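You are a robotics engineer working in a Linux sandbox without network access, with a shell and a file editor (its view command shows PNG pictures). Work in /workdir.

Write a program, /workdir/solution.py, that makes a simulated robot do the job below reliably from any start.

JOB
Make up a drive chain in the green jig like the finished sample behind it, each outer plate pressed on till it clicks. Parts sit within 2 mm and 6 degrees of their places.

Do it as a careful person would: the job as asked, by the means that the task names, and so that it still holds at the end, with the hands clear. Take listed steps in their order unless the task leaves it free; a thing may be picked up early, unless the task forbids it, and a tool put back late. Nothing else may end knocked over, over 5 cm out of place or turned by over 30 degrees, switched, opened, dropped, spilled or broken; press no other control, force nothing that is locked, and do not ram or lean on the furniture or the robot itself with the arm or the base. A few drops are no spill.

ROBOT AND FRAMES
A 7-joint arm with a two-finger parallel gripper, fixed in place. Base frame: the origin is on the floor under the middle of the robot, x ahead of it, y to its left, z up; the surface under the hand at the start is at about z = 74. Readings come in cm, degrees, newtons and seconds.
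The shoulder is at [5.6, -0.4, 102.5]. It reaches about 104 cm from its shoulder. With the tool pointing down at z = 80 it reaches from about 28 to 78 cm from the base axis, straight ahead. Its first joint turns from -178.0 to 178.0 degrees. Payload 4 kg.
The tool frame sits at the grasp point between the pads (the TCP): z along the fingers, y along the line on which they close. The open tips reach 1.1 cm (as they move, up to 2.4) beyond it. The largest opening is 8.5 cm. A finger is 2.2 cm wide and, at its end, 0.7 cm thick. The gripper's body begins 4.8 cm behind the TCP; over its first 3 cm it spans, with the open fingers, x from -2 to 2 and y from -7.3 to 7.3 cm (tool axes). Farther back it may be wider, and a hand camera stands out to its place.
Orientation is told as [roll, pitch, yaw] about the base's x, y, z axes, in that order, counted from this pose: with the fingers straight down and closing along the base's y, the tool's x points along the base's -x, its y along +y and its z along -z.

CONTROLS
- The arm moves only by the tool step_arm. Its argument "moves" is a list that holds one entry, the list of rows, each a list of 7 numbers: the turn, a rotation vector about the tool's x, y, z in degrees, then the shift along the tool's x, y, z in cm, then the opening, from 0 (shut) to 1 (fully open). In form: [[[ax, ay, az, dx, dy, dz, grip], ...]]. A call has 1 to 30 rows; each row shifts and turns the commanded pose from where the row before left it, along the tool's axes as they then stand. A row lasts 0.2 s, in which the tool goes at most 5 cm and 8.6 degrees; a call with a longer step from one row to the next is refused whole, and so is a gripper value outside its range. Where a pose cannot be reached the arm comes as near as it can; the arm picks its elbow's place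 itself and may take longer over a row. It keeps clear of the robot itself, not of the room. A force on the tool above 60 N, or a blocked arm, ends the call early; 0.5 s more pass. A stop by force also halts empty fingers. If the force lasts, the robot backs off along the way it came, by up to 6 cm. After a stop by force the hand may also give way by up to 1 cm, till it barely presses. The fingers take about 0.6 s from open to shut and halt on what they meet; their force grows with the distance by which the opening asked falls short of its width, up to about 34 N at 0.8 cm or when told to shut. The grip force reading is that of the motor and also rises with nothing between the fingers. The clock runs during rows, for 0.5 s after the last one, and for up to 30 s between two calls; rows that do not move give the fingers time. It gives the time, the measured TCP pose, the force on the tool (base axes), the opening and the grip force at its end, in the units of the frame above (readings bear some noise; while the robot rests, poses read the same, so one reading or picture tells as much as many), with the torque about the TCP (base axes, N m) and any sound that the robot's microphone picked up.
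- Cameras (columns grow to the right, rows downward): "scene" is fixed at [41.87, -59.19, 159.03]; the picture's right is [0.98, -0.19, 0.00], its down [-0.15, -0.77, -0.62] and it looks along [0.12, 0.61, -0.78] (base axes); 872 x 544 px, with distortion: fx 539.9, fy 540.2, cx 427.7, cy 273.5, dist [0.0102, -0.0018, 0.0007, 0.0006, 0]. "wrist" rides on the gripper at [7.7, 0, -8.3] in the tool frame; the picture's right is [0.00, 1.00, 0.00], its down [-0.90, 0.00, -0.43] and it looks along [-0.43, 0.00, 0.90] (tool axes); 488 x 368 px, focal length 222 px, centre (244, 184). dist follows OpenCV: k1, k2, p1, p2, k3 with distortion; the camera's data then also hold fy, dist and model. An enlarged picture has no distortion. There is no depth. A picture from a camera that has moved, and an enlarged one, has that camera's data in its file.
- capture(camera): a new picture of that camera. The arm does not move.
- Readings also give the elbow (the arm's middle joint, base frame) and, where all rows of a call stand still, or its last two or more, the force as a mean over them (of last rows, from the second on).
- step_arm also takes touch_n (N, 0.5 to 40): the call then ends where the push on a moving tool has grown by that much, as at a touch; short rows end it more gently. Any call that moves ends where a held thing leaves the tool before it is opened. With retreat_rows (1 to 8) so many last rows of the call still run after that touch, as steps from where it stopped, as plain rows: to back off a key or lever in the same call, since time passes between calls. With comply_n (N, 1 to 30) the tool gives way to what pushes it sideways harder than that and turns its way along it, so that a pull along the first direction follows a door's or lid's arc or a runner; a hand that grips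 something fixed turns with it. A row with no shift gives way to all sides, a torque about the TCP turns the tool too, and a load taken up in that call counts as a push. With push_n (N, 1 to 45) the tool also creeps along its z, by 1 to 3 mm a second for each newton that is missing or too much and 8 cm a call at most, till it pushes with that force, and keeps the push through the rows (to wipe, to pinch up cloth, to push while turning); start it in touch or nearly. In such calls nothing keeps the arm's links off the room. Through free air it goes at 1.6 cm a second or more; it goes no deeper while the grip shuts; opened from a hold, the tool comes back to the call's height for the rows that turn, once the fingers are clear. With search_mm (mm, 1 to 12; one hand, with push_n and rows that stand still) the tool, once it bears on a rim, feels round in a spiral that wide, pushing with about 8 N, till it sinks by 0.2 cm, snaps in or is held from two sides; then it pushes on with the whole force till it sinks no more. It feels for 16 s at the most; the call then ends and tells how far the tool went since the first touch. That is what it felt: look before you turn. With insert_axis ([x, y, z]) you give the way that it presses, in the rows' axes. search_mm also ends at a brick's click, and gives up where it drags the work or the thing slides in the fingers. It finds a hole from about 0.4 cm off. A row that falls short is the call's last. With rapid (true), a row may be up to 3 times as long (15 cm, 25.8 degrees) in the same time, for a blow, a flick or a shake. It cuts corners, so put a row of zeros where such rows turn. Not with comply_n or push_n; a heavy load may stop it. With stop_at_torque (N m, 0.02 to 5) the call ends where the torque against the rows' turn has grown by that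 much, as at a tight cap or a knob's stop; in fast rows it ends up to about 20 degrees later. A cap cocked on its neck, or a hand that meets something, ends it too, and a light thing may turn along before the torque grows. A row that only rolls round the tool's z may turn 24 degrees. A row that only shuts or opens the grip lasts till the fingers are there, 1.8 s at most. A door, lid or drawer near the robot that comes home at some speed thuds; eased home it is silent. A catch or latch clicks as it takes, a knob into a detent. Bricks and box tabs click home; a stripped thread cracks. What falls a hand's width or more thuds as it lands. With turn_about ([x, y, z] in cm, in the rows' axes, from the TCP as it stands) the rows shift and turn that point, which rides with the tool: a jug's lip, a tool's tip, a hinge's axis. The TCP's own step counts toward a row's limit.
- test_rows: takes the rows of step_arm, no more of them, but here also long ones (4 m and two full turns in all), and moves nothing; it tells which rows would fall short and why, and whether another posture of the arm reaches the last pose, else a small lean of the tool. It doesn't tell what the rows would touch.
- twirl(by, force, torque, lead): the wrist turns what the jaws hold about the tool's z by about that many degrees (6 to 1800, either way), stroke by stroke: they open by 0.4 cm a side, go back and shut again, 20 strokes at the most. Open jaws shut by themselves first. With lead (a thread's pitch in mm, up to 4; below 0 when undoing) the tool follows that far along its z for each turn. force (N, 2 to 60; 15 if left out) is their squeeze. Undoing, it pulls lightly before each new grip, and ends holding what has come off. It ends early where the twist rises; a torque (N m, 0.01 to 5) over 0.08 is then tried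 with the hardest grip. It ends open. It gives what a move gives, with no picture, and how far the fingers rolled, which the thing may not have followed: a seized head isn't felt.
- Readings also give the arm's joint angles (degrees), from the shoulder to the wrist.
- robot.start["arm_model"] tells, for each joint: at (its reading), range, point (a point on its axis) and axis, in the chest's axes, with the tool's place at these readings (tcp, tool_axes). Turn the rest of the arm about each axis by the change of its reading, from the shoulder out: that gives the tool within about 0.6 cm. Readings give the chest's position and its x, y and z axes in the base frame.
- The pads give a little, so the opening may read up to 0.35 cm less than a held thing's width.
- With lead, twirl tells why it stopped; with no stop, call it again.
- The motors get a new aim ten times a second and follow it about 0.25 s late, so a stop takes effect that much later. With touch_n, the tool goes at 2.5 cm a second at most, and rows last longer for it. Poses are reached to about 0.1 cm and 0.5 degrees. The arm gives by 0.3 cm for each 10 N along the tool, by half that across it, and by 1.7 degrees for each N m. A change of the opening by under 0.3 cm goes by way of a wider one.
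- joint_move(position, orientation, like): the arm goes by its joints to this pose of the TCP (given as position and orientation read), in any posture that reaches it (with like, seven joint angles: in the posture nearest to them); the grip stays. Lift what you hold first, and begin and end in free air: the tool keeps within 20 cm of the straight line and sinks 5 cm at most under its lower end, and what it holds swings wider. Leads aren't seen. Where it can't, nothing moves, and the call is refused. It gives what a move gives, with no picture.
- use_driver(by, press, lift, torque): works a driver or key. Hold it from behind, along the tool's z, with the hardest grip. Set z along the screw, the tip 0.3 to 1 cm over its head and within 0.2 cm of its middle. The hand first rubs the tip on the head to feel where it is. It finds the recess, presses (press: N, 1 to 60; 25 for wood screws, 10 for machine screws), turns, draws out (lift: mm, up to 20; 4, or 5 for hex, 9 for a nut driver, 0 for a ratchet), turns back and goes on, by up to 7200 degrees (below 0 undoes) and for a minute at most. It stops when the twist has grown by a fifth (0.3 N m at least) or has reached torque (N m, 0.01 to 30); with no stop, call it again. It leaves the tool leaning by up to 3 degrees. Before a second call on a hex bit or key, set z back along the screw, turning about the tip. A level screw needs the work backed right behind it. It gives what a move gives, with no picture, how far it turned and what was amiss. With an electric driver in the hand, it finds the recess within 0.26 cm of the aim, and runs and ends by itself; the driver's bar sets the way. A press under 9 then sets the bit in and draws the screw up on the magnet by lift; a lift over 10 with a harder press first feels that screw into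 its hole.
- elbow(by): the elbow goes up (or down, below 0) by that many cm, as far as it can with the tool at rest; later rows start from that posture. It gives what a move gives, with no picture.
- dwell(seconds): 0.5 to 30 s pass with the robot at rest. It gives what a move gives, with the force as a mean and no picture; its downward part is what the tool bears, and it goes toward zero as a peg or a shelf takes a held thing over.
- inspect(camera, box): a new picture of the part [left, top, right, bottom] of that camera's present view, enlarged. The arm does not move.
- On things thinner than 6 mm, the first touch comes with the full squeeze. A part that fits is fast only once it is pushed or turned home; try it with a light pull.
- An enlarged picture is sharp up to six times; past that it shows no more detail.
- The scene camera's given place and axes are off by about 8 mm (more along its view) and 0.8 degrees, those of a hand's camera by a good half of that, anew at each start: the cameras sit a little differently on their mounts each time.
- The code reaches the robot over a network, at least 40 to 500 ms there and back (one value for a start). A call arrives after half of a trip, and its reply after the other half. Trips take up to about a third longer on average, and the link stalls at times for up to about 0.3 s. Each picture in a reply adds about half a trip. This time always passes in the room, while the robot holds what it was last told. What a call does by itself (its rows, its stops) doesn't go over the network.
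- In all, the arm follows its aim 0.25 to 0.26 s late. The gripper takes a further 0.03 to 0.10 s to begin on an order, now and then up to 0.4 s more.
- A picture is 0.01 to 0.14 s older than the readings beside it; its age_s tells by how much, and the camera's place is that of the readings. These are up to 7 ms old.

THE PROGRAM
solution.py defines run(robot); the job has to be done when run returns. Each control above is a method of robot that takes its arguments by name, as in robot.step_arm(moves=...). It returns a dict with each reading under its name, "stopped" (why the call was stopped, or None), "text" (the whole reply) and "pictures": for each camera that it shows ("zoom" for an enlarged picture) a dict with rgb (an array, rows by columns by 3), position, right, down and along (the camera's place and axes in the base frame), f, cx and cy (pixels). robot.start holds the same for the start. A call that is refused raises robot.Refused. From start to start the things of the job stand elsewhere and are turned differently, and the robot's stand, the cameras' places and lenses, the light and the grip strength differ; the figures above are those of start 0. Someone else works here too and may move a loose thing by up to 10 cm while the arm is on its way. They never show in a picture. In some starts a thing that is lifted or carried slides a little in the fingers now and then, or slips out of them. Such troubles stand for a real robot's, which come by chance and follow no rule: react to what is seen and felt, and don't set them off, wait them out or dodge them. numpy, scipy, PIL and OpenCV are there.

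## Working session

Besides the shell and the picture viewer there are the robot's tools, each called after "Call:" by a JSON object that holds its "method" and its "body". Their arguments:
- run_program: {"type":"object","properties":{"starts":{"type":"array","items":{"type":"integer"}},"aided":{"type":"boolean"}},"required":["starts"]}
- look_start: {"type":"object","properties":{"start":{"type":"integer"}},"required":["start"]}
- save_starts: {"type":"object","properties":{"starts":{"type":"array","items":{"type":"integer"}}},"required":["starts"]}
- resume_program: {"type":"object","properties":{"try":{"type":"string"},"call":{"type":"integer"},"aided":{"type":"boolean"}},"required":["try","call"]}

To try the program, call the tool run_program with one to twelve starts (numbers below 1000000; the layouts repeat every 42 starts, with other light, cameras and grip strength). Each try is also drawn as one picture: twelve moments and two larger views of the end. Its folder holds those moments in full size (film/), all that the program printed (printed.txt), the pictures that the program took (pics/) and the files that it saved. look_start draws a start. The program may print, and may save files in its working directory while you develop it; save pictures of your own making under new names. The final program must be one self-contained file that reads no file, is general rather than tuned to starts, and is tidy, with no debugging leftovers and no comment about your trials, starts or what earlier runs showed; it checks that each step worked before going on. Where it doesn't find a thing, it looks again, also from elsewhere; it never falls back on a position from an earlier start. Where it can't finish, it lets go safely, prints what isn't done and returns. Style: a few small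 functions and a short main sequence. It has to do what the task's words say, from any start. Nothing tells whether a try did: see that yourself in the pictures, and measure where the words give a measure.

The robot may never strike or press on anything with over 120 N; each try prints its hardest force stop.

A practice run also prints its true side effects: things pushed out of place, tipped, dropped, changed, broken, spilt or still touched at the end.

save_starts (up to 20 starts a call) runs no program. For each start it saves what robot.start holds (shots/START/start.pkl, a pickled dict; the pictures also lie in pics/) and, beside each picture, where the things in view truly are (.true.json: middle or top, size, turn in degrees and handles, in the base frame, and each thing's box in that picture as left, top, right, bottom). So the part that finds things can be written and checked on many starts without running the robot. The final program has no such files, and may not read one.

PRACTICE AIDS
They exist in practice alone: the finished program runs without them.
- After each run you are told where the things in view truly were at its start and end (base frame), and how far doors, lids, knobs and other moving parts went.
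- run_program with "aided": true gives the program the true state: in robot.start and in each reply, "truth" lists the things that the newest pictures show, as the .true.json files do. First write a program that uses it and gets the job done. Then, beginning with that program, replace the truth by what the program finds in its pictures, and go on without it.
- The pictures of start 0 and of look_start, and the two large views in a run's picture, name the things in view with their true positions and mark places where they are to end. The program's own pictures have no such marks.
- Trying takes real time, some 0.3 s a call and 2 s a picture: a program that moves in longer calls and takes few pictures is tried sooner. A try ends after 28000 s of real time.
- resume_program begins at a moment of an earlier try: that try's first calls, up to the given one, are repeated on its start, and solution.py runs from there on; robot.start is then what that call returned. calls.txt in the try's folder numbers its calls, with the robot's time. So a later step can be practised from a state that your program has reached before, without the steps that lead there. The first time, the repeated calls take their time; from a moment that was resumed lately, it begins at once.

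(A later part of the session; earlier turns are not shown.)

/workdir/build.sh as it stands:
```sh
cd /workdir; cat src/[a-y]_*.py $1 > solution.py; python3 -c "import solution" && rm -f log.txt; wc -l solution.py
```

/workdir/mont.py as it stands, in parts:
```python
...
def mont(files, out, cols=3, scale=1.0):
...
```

View /workdir/runs/023_start1041/film.png

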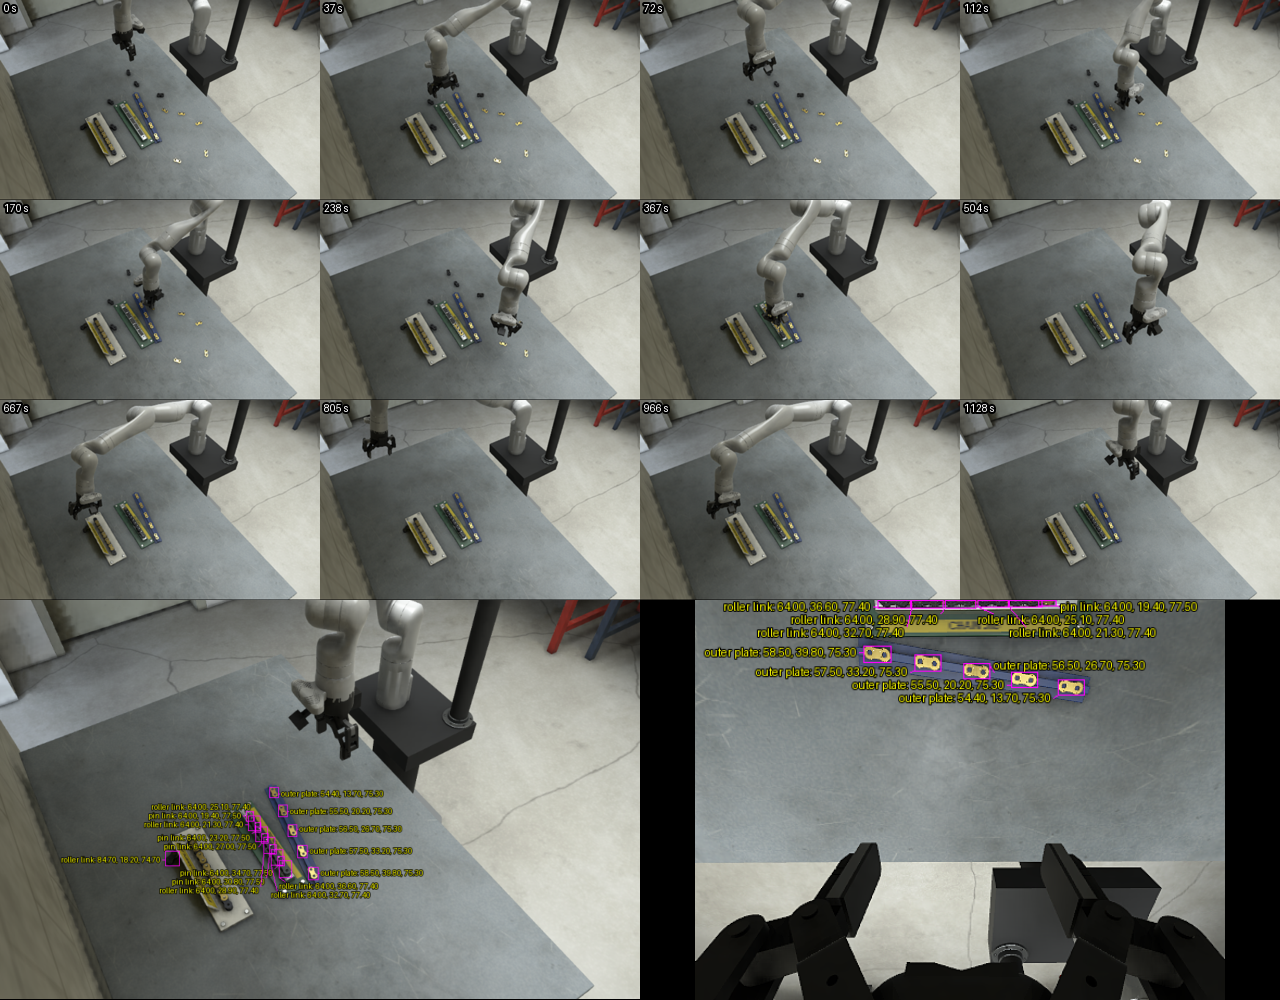

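```bash
cd /workdir; wc -l runs/023_start1041/calls.txt; sed -n 1,3p runs/023_start1041/calls.txt; awk 'NR>330 && NR<520' runs/023_start1041/calls.txt | cut -c1-140 | awk 'NR%1==0' | head -190; cat harness.py; cat hl.sh; cat mont.py
```

```text
624 runs/023_start1041/calls.txt
1 3.8 s joint_move
2 7.3 s step_arm
3 8.2 s step_arm
331 448.7 s step_arm
332 449.8 s step_arm
333 450.9 s step_arm
334 451.8 s step_arm
335 452.9 s step_arm
336 455.7 s step_arm
337 456.6 s step_arm
338 457.5 s step_arm
339 461.2 s step_arm
340 462.3 s step_arm
341 463.6 s step_arm
342 463.8 s inspect
343 464.8 s step_arm
344 467.2 s step_arm
345 468.1 s step_arm
346 469.4 s step_arm
347 469.6 s capture
348 469.9 s inspect
349 471.4 s inspect
350 473.1 s inspect
351 474.7 s inspect
352 478.4 s step_arm
353 479.3 s step_arm
354 480.2 s step_arm
355 480.3 s capture
356 480.6 s inspect
357 482.3 s inspect
358 484.1 s inspect
359 486.0 s inspect
360 488.0 s inspect
361 489.9 s inspect
362 491.9 s inspect
363 495.8 s step_arm
364 496.7 s step_arm
365 497.6 s step_arm
366 497.8 s capture
367 502.8 s step_arm
368 503.7 s step_arm
369 504.6 s step_arm
370 504.8 s capture
371 510.2 s step_arm
372 511.1 s step_arm
373 512.0 s step_arm
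374 512.1 s capture
375 514.5 s step_arm
376 515.4 s step_arm
377 516.3 s step_arm
378 516.5 s capture
379 516.8 s inspect
380 518.8 s inspect
381 520.5 s inspect
382 524.8 s step_arm
383 525.7 s step_arm
384 526.6 s step_arm
385 526.8 s capture
386 527.1 s inspect
387 528.9 s inspect
388 530.4 s inspect
389 532.3 s inspect
390 534.2 s inspect
391 535.9 s inspect
392 537.9 s inspect
393 539.8 s inspect
394 541.6 s inspect
395 554.8 s step_arm
396 556.0 s step_arm
397 557.7 s step_arm
398 557.9 s inspect
399 559.4 s step_arm
400 560.3 s step_arm
401 561.2 s step_arm
402 563.1 s step_arm
403 564.0 s step_arm
404 564.9 s step_arm
405 566.0 s step_arm
406 567.0 s step_arm
407 568.4 s step_arm
408 569.5 s step_arm
409 572.7 s step_arm
410 573.6 s step_arm
411 575.1 s step_arm
412 575.3 s capture
413 575.6 s inspect
414 577.1 s inspect
415 578.8 s inspect
416 580.5 s inspect
417 582.3 s inspect
418 584.1 s inspect
419 585.8 s inspect
420 587.5 s inspect
421 589.2 s inspect
422 591.8 s step_arm
423 592.6 s step_arm
424 592.8 s inspect
425 596.3 s step_arm
426 597.2 s step_arm
427 597.4 s inspect
428 604.4 s step_arm
429 605.9 s step_arm
430 606.8 s step_arm
431 606.9 s inspect
432 610.3 s step_arm
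433 611.1 s step_arm
434 611.3 s inspect
435 623.2 s step_arm
436 624.1 s step_arm
437 624.2 s inspect
438 625.4 s step_arm
439 628.5 s step_arm
440 629.4 s step_arm
441 629.6 s inspect
442 630.7 s step_arm
443 637.4 s step_arm
444 638.9 s step_arm
445 639.8 s step_arm
446 640.0 s inspect
447 641.2 s step_arm
448 644.2 s step_arm
449 645.1 s step_arm
450 645.3 s inspect
451 667.3 s step_arm
452 668.1 s step_arm
453 668.3 s inspect
454 669.5 s step_arm
455 672.6 s step_arm
456 673.7 s step_arm
457 673.9 s inspect
458 675.0 s step_arm
459 681.8 s step_arm
460 683.3 s step_arm
461 684.2 s step_arm
462 684.4 s inspect
463 685.5 s step_arm
464 688.6 s step_arm
465 689.5 s step_arm
466 689.6 s inspect
467 720.6 s step_arm
468 724.1 s step_arm
469 725.0 s step_arm
470 725.9 s step_arm
471 726.1 s capture
472 726.4 s inspect
473 728.2 s inspect
474 729.7 s inspect
475 733.2 s step_arm
476 734.1 s step_arm
477 735.0 s step_arm
478 735.4 s capture
479 735.7 s inspect
480 737.1 s inspect
481 738.6 s inspect
482 740.3 s inspect
483 742.1 s inspect
484 743.8 s inspect
485 745.5 s inspect
486 749.4 s step_arm
487 750.2 s step_arm
488 751.1 s step_arm
489 751.3 s capture
490 756.3 s step_arm
491 757.2 s step_arm
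492 758.1 s step_arm
493 758.3 s capture
494 763.9 s step_arm
495 764.8 s step_arm
496 765.6 s step_arm
497 765.8 s capture
498 768.2 s step_arm
499 769.1 s step_arm
500 770.0 s step_arm
501 770.2 s capture
502 770.5 s inspect
503 772.4 s inspect
504 774.2 s inspect
505 778.7 s step_arm
506 779.6 s step_arm
507 780.5 s step_arm
508 780.7 s capture
509 781.0 s inspect
510 782.6 s inspect
511 784.4 s inspect
512 786.1 s inspect
513 788.0 s inspect
514 789.6 s inspect
515 791.3 s inspect
516 795.2 s step_arm
517 796.1 s step_arm
518 797.0 s step_arm
519 797.1 s capture


# ---- development logging
import pickle as _pk, functools as _ft, time as _tm
np.set_printoptions(precision=2, suppress=True, linewidth=200)
_L = open('log.txt', 'w'); _S = dict(n=0, truth=None, jig=None, t=0, looks=[], ctx='', arm=None)
def _log(*a):
    print(f"[{_S['n']:4d} {_S['t']:6.1f}]", *a, file=_L, flush=True)
class _Spy:
    def __init__(s, robot): s._r = robot; s.start = robot.start; s.Refused = robot.Refused
    def __getattr__(s, name):
        def call(**kw):
            r = getattr(s._r, name)(**kw); _S['n'] += 1; _S['t'] = r.get('time', _S['t'])
            if r.get('truth') is not None and name in ('capture', 'inspect'): _S['truth'] = r['truth']
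            if name in ('capture', 'inspect'): _S['pic'] = _S['n']
            else:
                odd = [l[:170] for l in r['text'].split('\n') if not l.startswith(('time', 'position', 'orientation', 'force', 'wrist_t', 'grip_', 'joint', 'elbow', 'chest', 'truth')) and l.strip()]
                o = {k: v for k, v in kw.items() if k != 'moves'}
                _log('   .', len(kw['moves'][0]) if 'moves' in kw else name, o or '', r['position'], 'F', r['force'], 'w', r['grip_width'], 'j7', '/'.join(str(round(r['joint angles'][i])) for i in (0, 2, 6)), '|'.join(odd))
            return r
        return call
def _true(name, p):
    T = [t for t in _S['truth'] or [] if t['name'] == name]
    if not T: return ''
    t = min(T, key=lambda t: norm(np.array(t['centre']) - p))
    return f"TRUE d{np.array(t['centre']) - p} yaw {t['yaw']} tilt {t['tilt']} z {t['foot_top_z']}"
_match = match
def match(views, edges, guess, spread, *a, **k):
    sc, po = _match(views, edges, guess, spread, *a, **k); view = views[0]
    if edges.shape[1] > 7: return sc, po
    kind = next((q for q in (PIN_LINK, ROLLER_LINK, OUTER_PLATE) if q.rim is edges or (len(edges) == len(q.rim) + len(q.marks) and np.allclose(edges[-len(q.marks):], q.marks))), None)
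    _S['looks'].append(dict(pic=_S['pic'], pose=view.pose.copy(), kind=kind and kind.name, guess=guess, spread=spread, score=sc, found=po, ctx=_S['ctx'], truth=_S['truth'], tool=_S['arm'].pose.copy(), width=_S['arm'].reply['grip_width']))
    if kind and (_S['ctx'] != 'scan' or sc > 0.6 * kind.usual):
        _log(f"  match {_S['ctx']} {kind.name} {sc:.2f} off", numbers_of(inv(guess) @ po), 'at', numbers_of(po)[:4], _true(kind.name, apply(po, [0, 0, kind.height / 2])))
    return sc, po
_ra = recognise_anyhow; _H = []
def recognise_anyhow(views, kind, middle, reach):
    sc, po = _ra(views, kind, middle, reach); c = apply(po, [0, 0, kind.height / 2])
    if not _H or _H[-1]['id'] != _S['pic']:
        _H.append(dict(id=_S['pic'], kind=kind.name, middle=middle, reach=reach, truth=_S['truth'], jig=_S['jig'], found=[], known=[(p.kind.name, p.pose) for p in _S['bench'].loose + _S['bench'].fitted],
            views=[dict(rgb=v.rgb.astype(np.uint8), pose=v.pose, f=v.f, centre=v.centre) for v in views]))
    _H[-1]['found'].append((middle, sc, po))
    _log(f"  anyhow {'close' if reach < 1.5 else 'cell'} {kind.name} {sc:.2f} tilt {lean_of(po @ DOWN):.0f} jig", apply(inv(_S['jig']), c), _true(kind.name, c))
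    return sc, po
_binit = Bench.__init__
def _bi(s, *a): _binit(s, *a); _S['bench'] = s
Bench.__init__ = _bi
def _wrap(owner, name, show=lambda a, r: ''):
    f = owner[name] if isinstance(owner, dict) else getattr(owner, name)
    @_ft.wraps(f)
    def g(*a, **k):
        old, _S['ctx'] = _S['ctx'], name
        _log('>', name, *[x.kind.name if isinstance(x, Part) else x.name for x in a if isinstance(x, (Part, Kind))])
        try: r = f(*a, **k)
        except (Mishap, Trouble) as e:
            if not getattr(e, 'told', 0): _log('NOTE', name, type(e).__name__, e); e.told = 1
            raise
        finally: _S['ctx'] = old
        m = show(a, r)
        if m: _log('<', name, m)
        return r
    owner.__setitem__(name, g) if isinstance(owner, dict) else setattr(owner, name, g)
def _cal(a, r):
    _S['jig'] = r
    return f"jig {numbers_of(r)[:4].round(3).tolist()} mount {numbers_of(a[0].mount)}"
_G = globals()
_wrap(_G, 'calibrate', _cal)
def _odd():
    return ' '.join(f"NOTE odd {t['name']} {t['centre']} yaw {t['yaw']} tilt {t['tilt']}" for t in _S['truth'] or [] if t['tilt'] > 5 and t['tilt'] < 175)
_wrap(Bench, 'scan', lambda a, r: ' '.join(p.kind.name[0] for p in a[0].loose) + ' ' + _odd())
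_wrap(Bench, 'hunt')
_wrap(_G, 'take', lambda a, r: f"cost {a[2].cost:.1f} w {a[2].width:.1f} feel {a[2].feel} lean {lean_of(a[1].pose @ a[2].tool):.0f}/{lean_of(a[2].tool):.0f} held {r and numbers_of(r.pose)}")
for _n in ('set_down', 'fit', 'seat', 'press', 'sits', 'choose', 'try_fitting'):
    if _n in _G: _wrap(_G, _n, lambda a, r: str(r) if isinstance(r, bool) else '')
_init = Arm.__init__
def _i(s, robot):
    _init(s, robot)
    if _S['arm'] is None: _S['arm'] = s
Arm.__init__ = _i
_run = run
def run(robot):
    t0 = _tm.time()
    try: _run(_Spy(robot))
    finally:
        _pk.dump(dict(looks=_S['looks'], jig=_S['jig'], mount=_S['arm'].mount), open('looks.pkl', 'wb'))
        if _H: _pk.dump(_H, open('hunts.pkl', 'wb'))
        _log('real seconds', round(_tm.time() - t0), 'cpu', round(_tm.process_time()))
for f in "$@"; do echo "== $f"; grep -E 'NOTE [a-z_]+ (Mishap|Trouble)|induced|anyhow close|left the tool|out of reach|< take cost -?[0-9]\.|< take cost [0-9]|feel True|real sec' runs/$f/log.txt | sed -E 's/ +/ /g; s/^\[ ?([0-9]+) [0-9.]+\]/\1/; s/ held \[.*//; s/; the commanded.*//; s/ F \[.*stopped in/ /; s/outer plate/O/; s/pin link/P/; s/roller link/R/; s/NOTE //; s/anyhow //; s/ yaw [-0-9.]+//; s/take Mishap//; s/ z \[.*//; s/the fingers //' | grep -v 'carry\|seat Mishap\|set_down Mishap a part' | cut -c1-130; done
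import sys, cv2, numpy as np
def mont(files, out, cols=3, scale=1.0):
    ims=[]
    for f in files:
        im=cv2.imread(f) if isinstance(f,str) else f
        if scale!=1: im=cv2.resize(im,None,fx=scale,fy=scale,interpolation=cv2.INTER_CUBIC)
        im=im.copy()
        if isinstance(f,str): cv2.putText(im,f.split('/')[-1],(4,14),0,0.5,(0,0,255),1)
        ims.append(im)
    h=max(i.shape[0] for i in ims); w=max(i.shape[1] for i in ims)
    rows=(len(ims)+cols-1)//cols
    M=np.zeros((rows*h,cols*w,3),np.uint8)
    for k,i in enumerate(ims): M[k//cols*h:k//cols*h+i.shape[0],k%cols*w:k%cols*w+i.shape[1]]=i
    cv2.imwrite(out,M)
if __name__=='__main__':
    mont(sys.argv[4:],sys.argv[1],int(sys.argv[2]),float(sys.argv[3]))
```

```bash
cd /workdir; P=runs/023_start1041/pics; python3 mont.py m.png 3 0.9 $P/385_wrist.png $P/398_zoom.png $P/412_wrist.png $P/437_zoom.png $P/441_zoom.png $P/446_zoom.png $P/450_zoom.png $P/453_zoom.png $P/457_zoom.png; ls $P | sed -n '/^38/,/^47/p' | grep png | tr '\n' ' '
```

```text
384_zoom.png 389_wrist.png 390_zoom.png 391_zoom.png 392_zoom.png 393_zoom.png 398_wrist.png 399_zoom.png 400_zoom.png 401_zoom.png 402_zoom.png 403_zoom.png 404_zoom.png 405_zoom.png 409_wrist.png 414_wrist.png 418_wrist.png 422_wrist.png 423_zoom.png 424_zoom.png 425_zoom.png 429_wrist.png 430_zoom.png 431_zoom.png 432_zoom.png 434_zoom.png 435_zoom.png 436_zoom.png 437_zoom.png 438_zoom.png 439_zoom.png 443_zoom.png 458_wrist.png 459_zoom.png 460_zoom.png 461_zoom.png 462_zoom.png 463_zoom.png 464_zoom.png 465_zoom.png 466_zoom.png 467_zoom.png [ WARN:0@0.014] global loadsave.cpp:275 findDecoder imread_('runs/023_start1041/pics/385_wrist.png'): can't open/read file: check file path/integrity
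Traceback (most recent call last):
  File "/workdir/mont.py", line 16, in <module>
    mont(sys.argv[4:],sys.argv[1],int(sys.argv[2]),float(sys.argv[3]))
    ~~~~^^^^^^^^^^^^^^^^^^^^^^^^^^^^^^^^^^^^^^^^^^^^^^^^^^^^^^^^^^^^^^
  File "/workdir/mont.py", line 6, in mont
    if scale!=1: im=cv2.resize(im,None,fx=scale,fy=scale,interpolation=cv2.INTER_CUBIC)
                    ~~~~~~~~~~^^^^^^^^^^^^^^^^^^^^^^^^^^^^^^^^^^^^^^^^^^^^^^^^^^^^^^^^^
cv2.error: OpenCV(4.12.0) /io/opencv/modules/imgproc/src/resize.cpp:4208: error: (-215:Assertion failed) !ssize.empty() in function 'resize'
```

View /workdir/m.png

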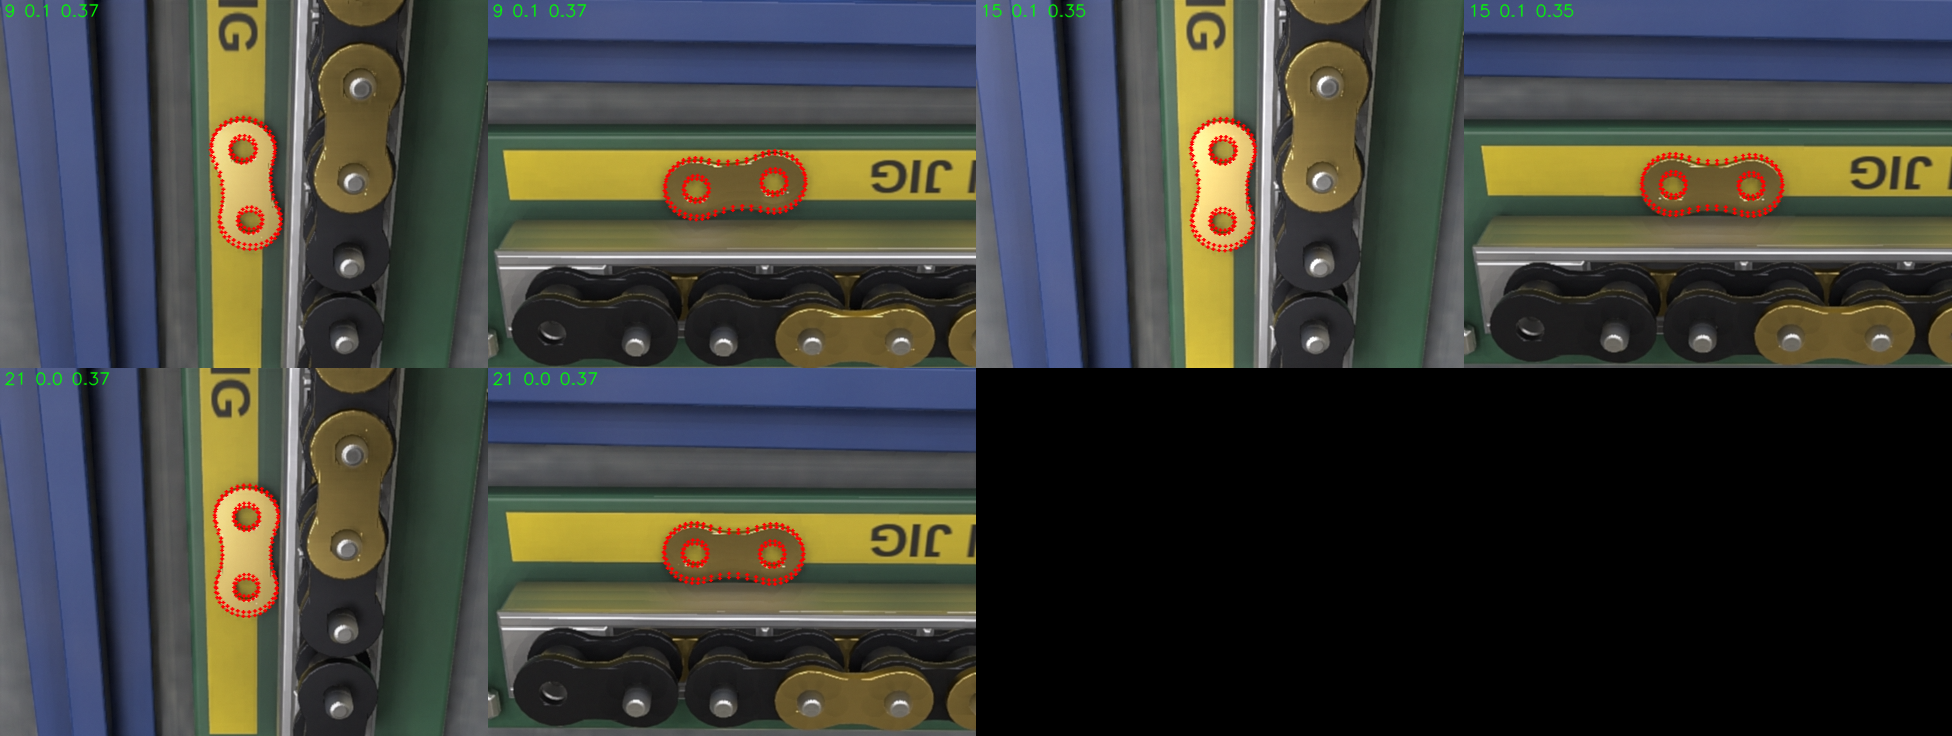

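```bash
cd /workdir; P=runs/023_start1041/pics; ls $P | sed -n '/^467/,/^54/p' | grep png | tr '\n' ' '; python3 - <<'E'
import glob,os
P='runs/023_start1041/pics/'
fs=sorted(f for f in glob.glob(P+'*.png'))
i=fs.index(P+'467_zoom.png')
from mont import mont
sel=[P+'429_wrist.png',P+'443_zoom.png',P+'458_wrist.png']+fs[i+5:i+14]
mont(sel,'m.png',4,0.9)
E
```

```text
467_zoom.png 471_zoom.png 474_zoom.png 478_zoom.png 481_zoom.png 485_zoom.png 489_zoom.png 494_zoom.png 498_zoom.png 502_zoom.png 506_zoom.png 511_zoom.png 515_zoom.png 521_wrist.png 522_zoom.png 523_zoom.png 524_zoom.png 528_wrist.png 529_zoom.png 530_zoom.png 531_zoom.png 532_zoom.png 533_zoom.png 534_zoom.png 535_zoom.png 539_wrist.png 
```

View /workdir/m.png

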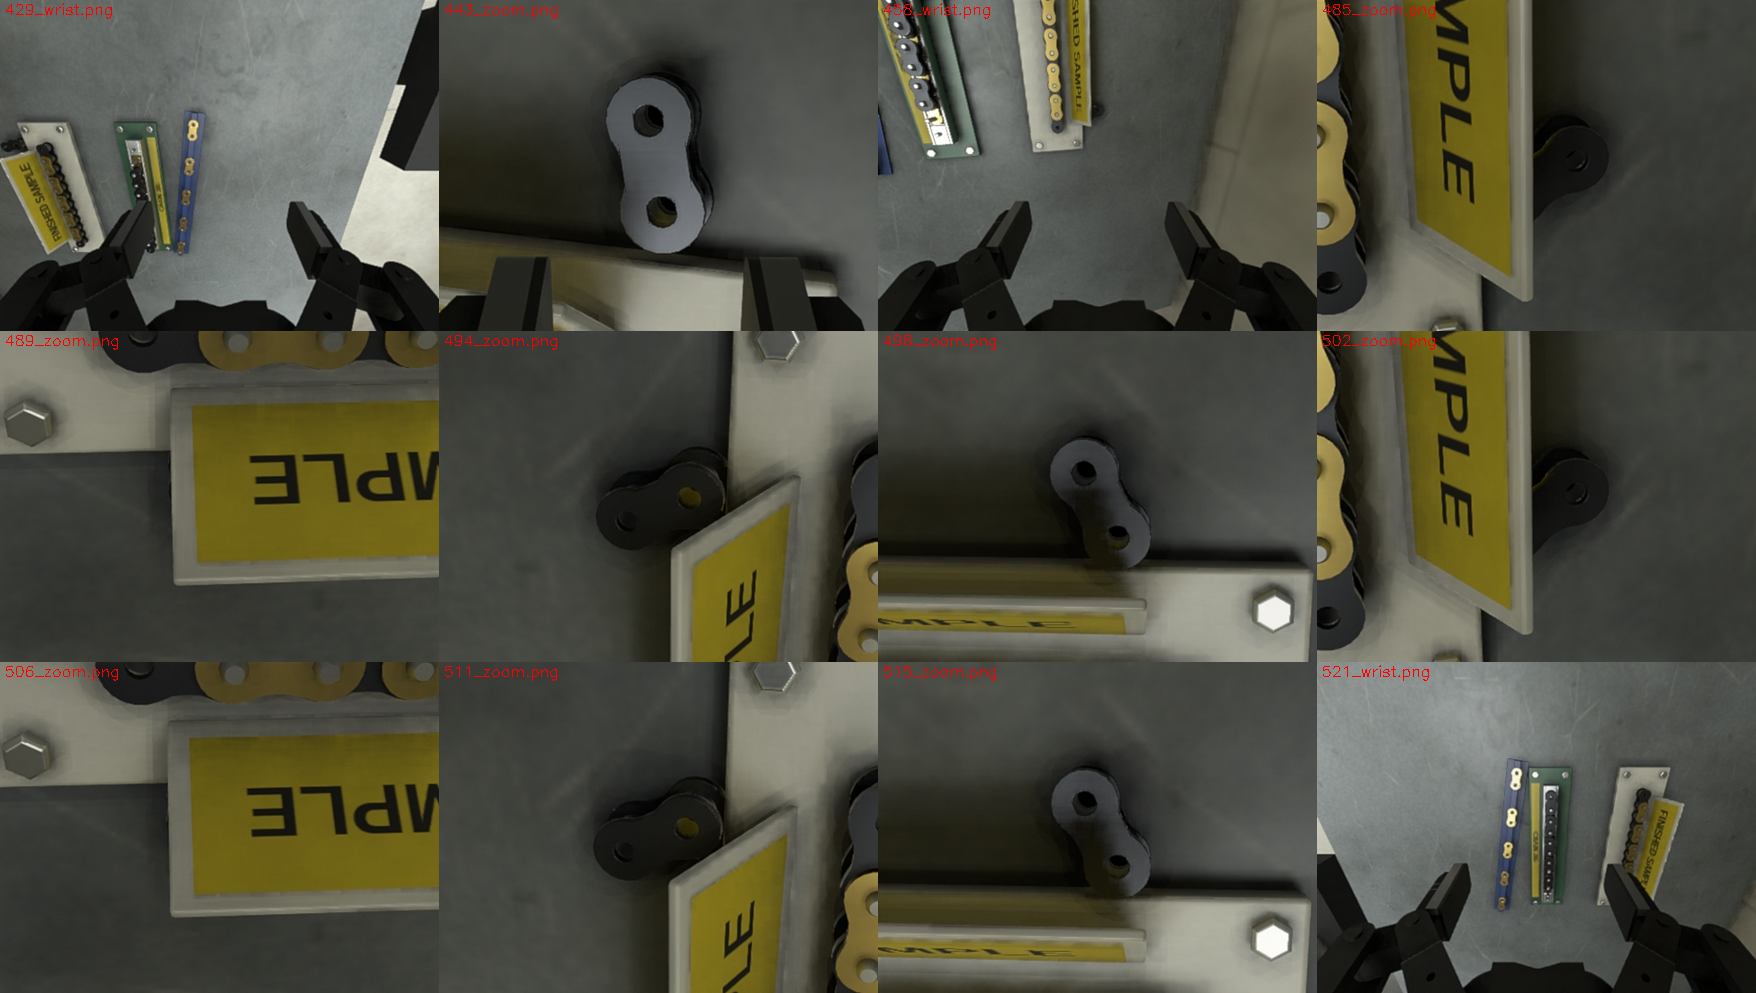

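```bash
cd /workdir; cp solution.py final_v5.py; sh build.sh harness.py; wc -l solution.py
```

```text
1061 solution.py
1061 solution.py
```

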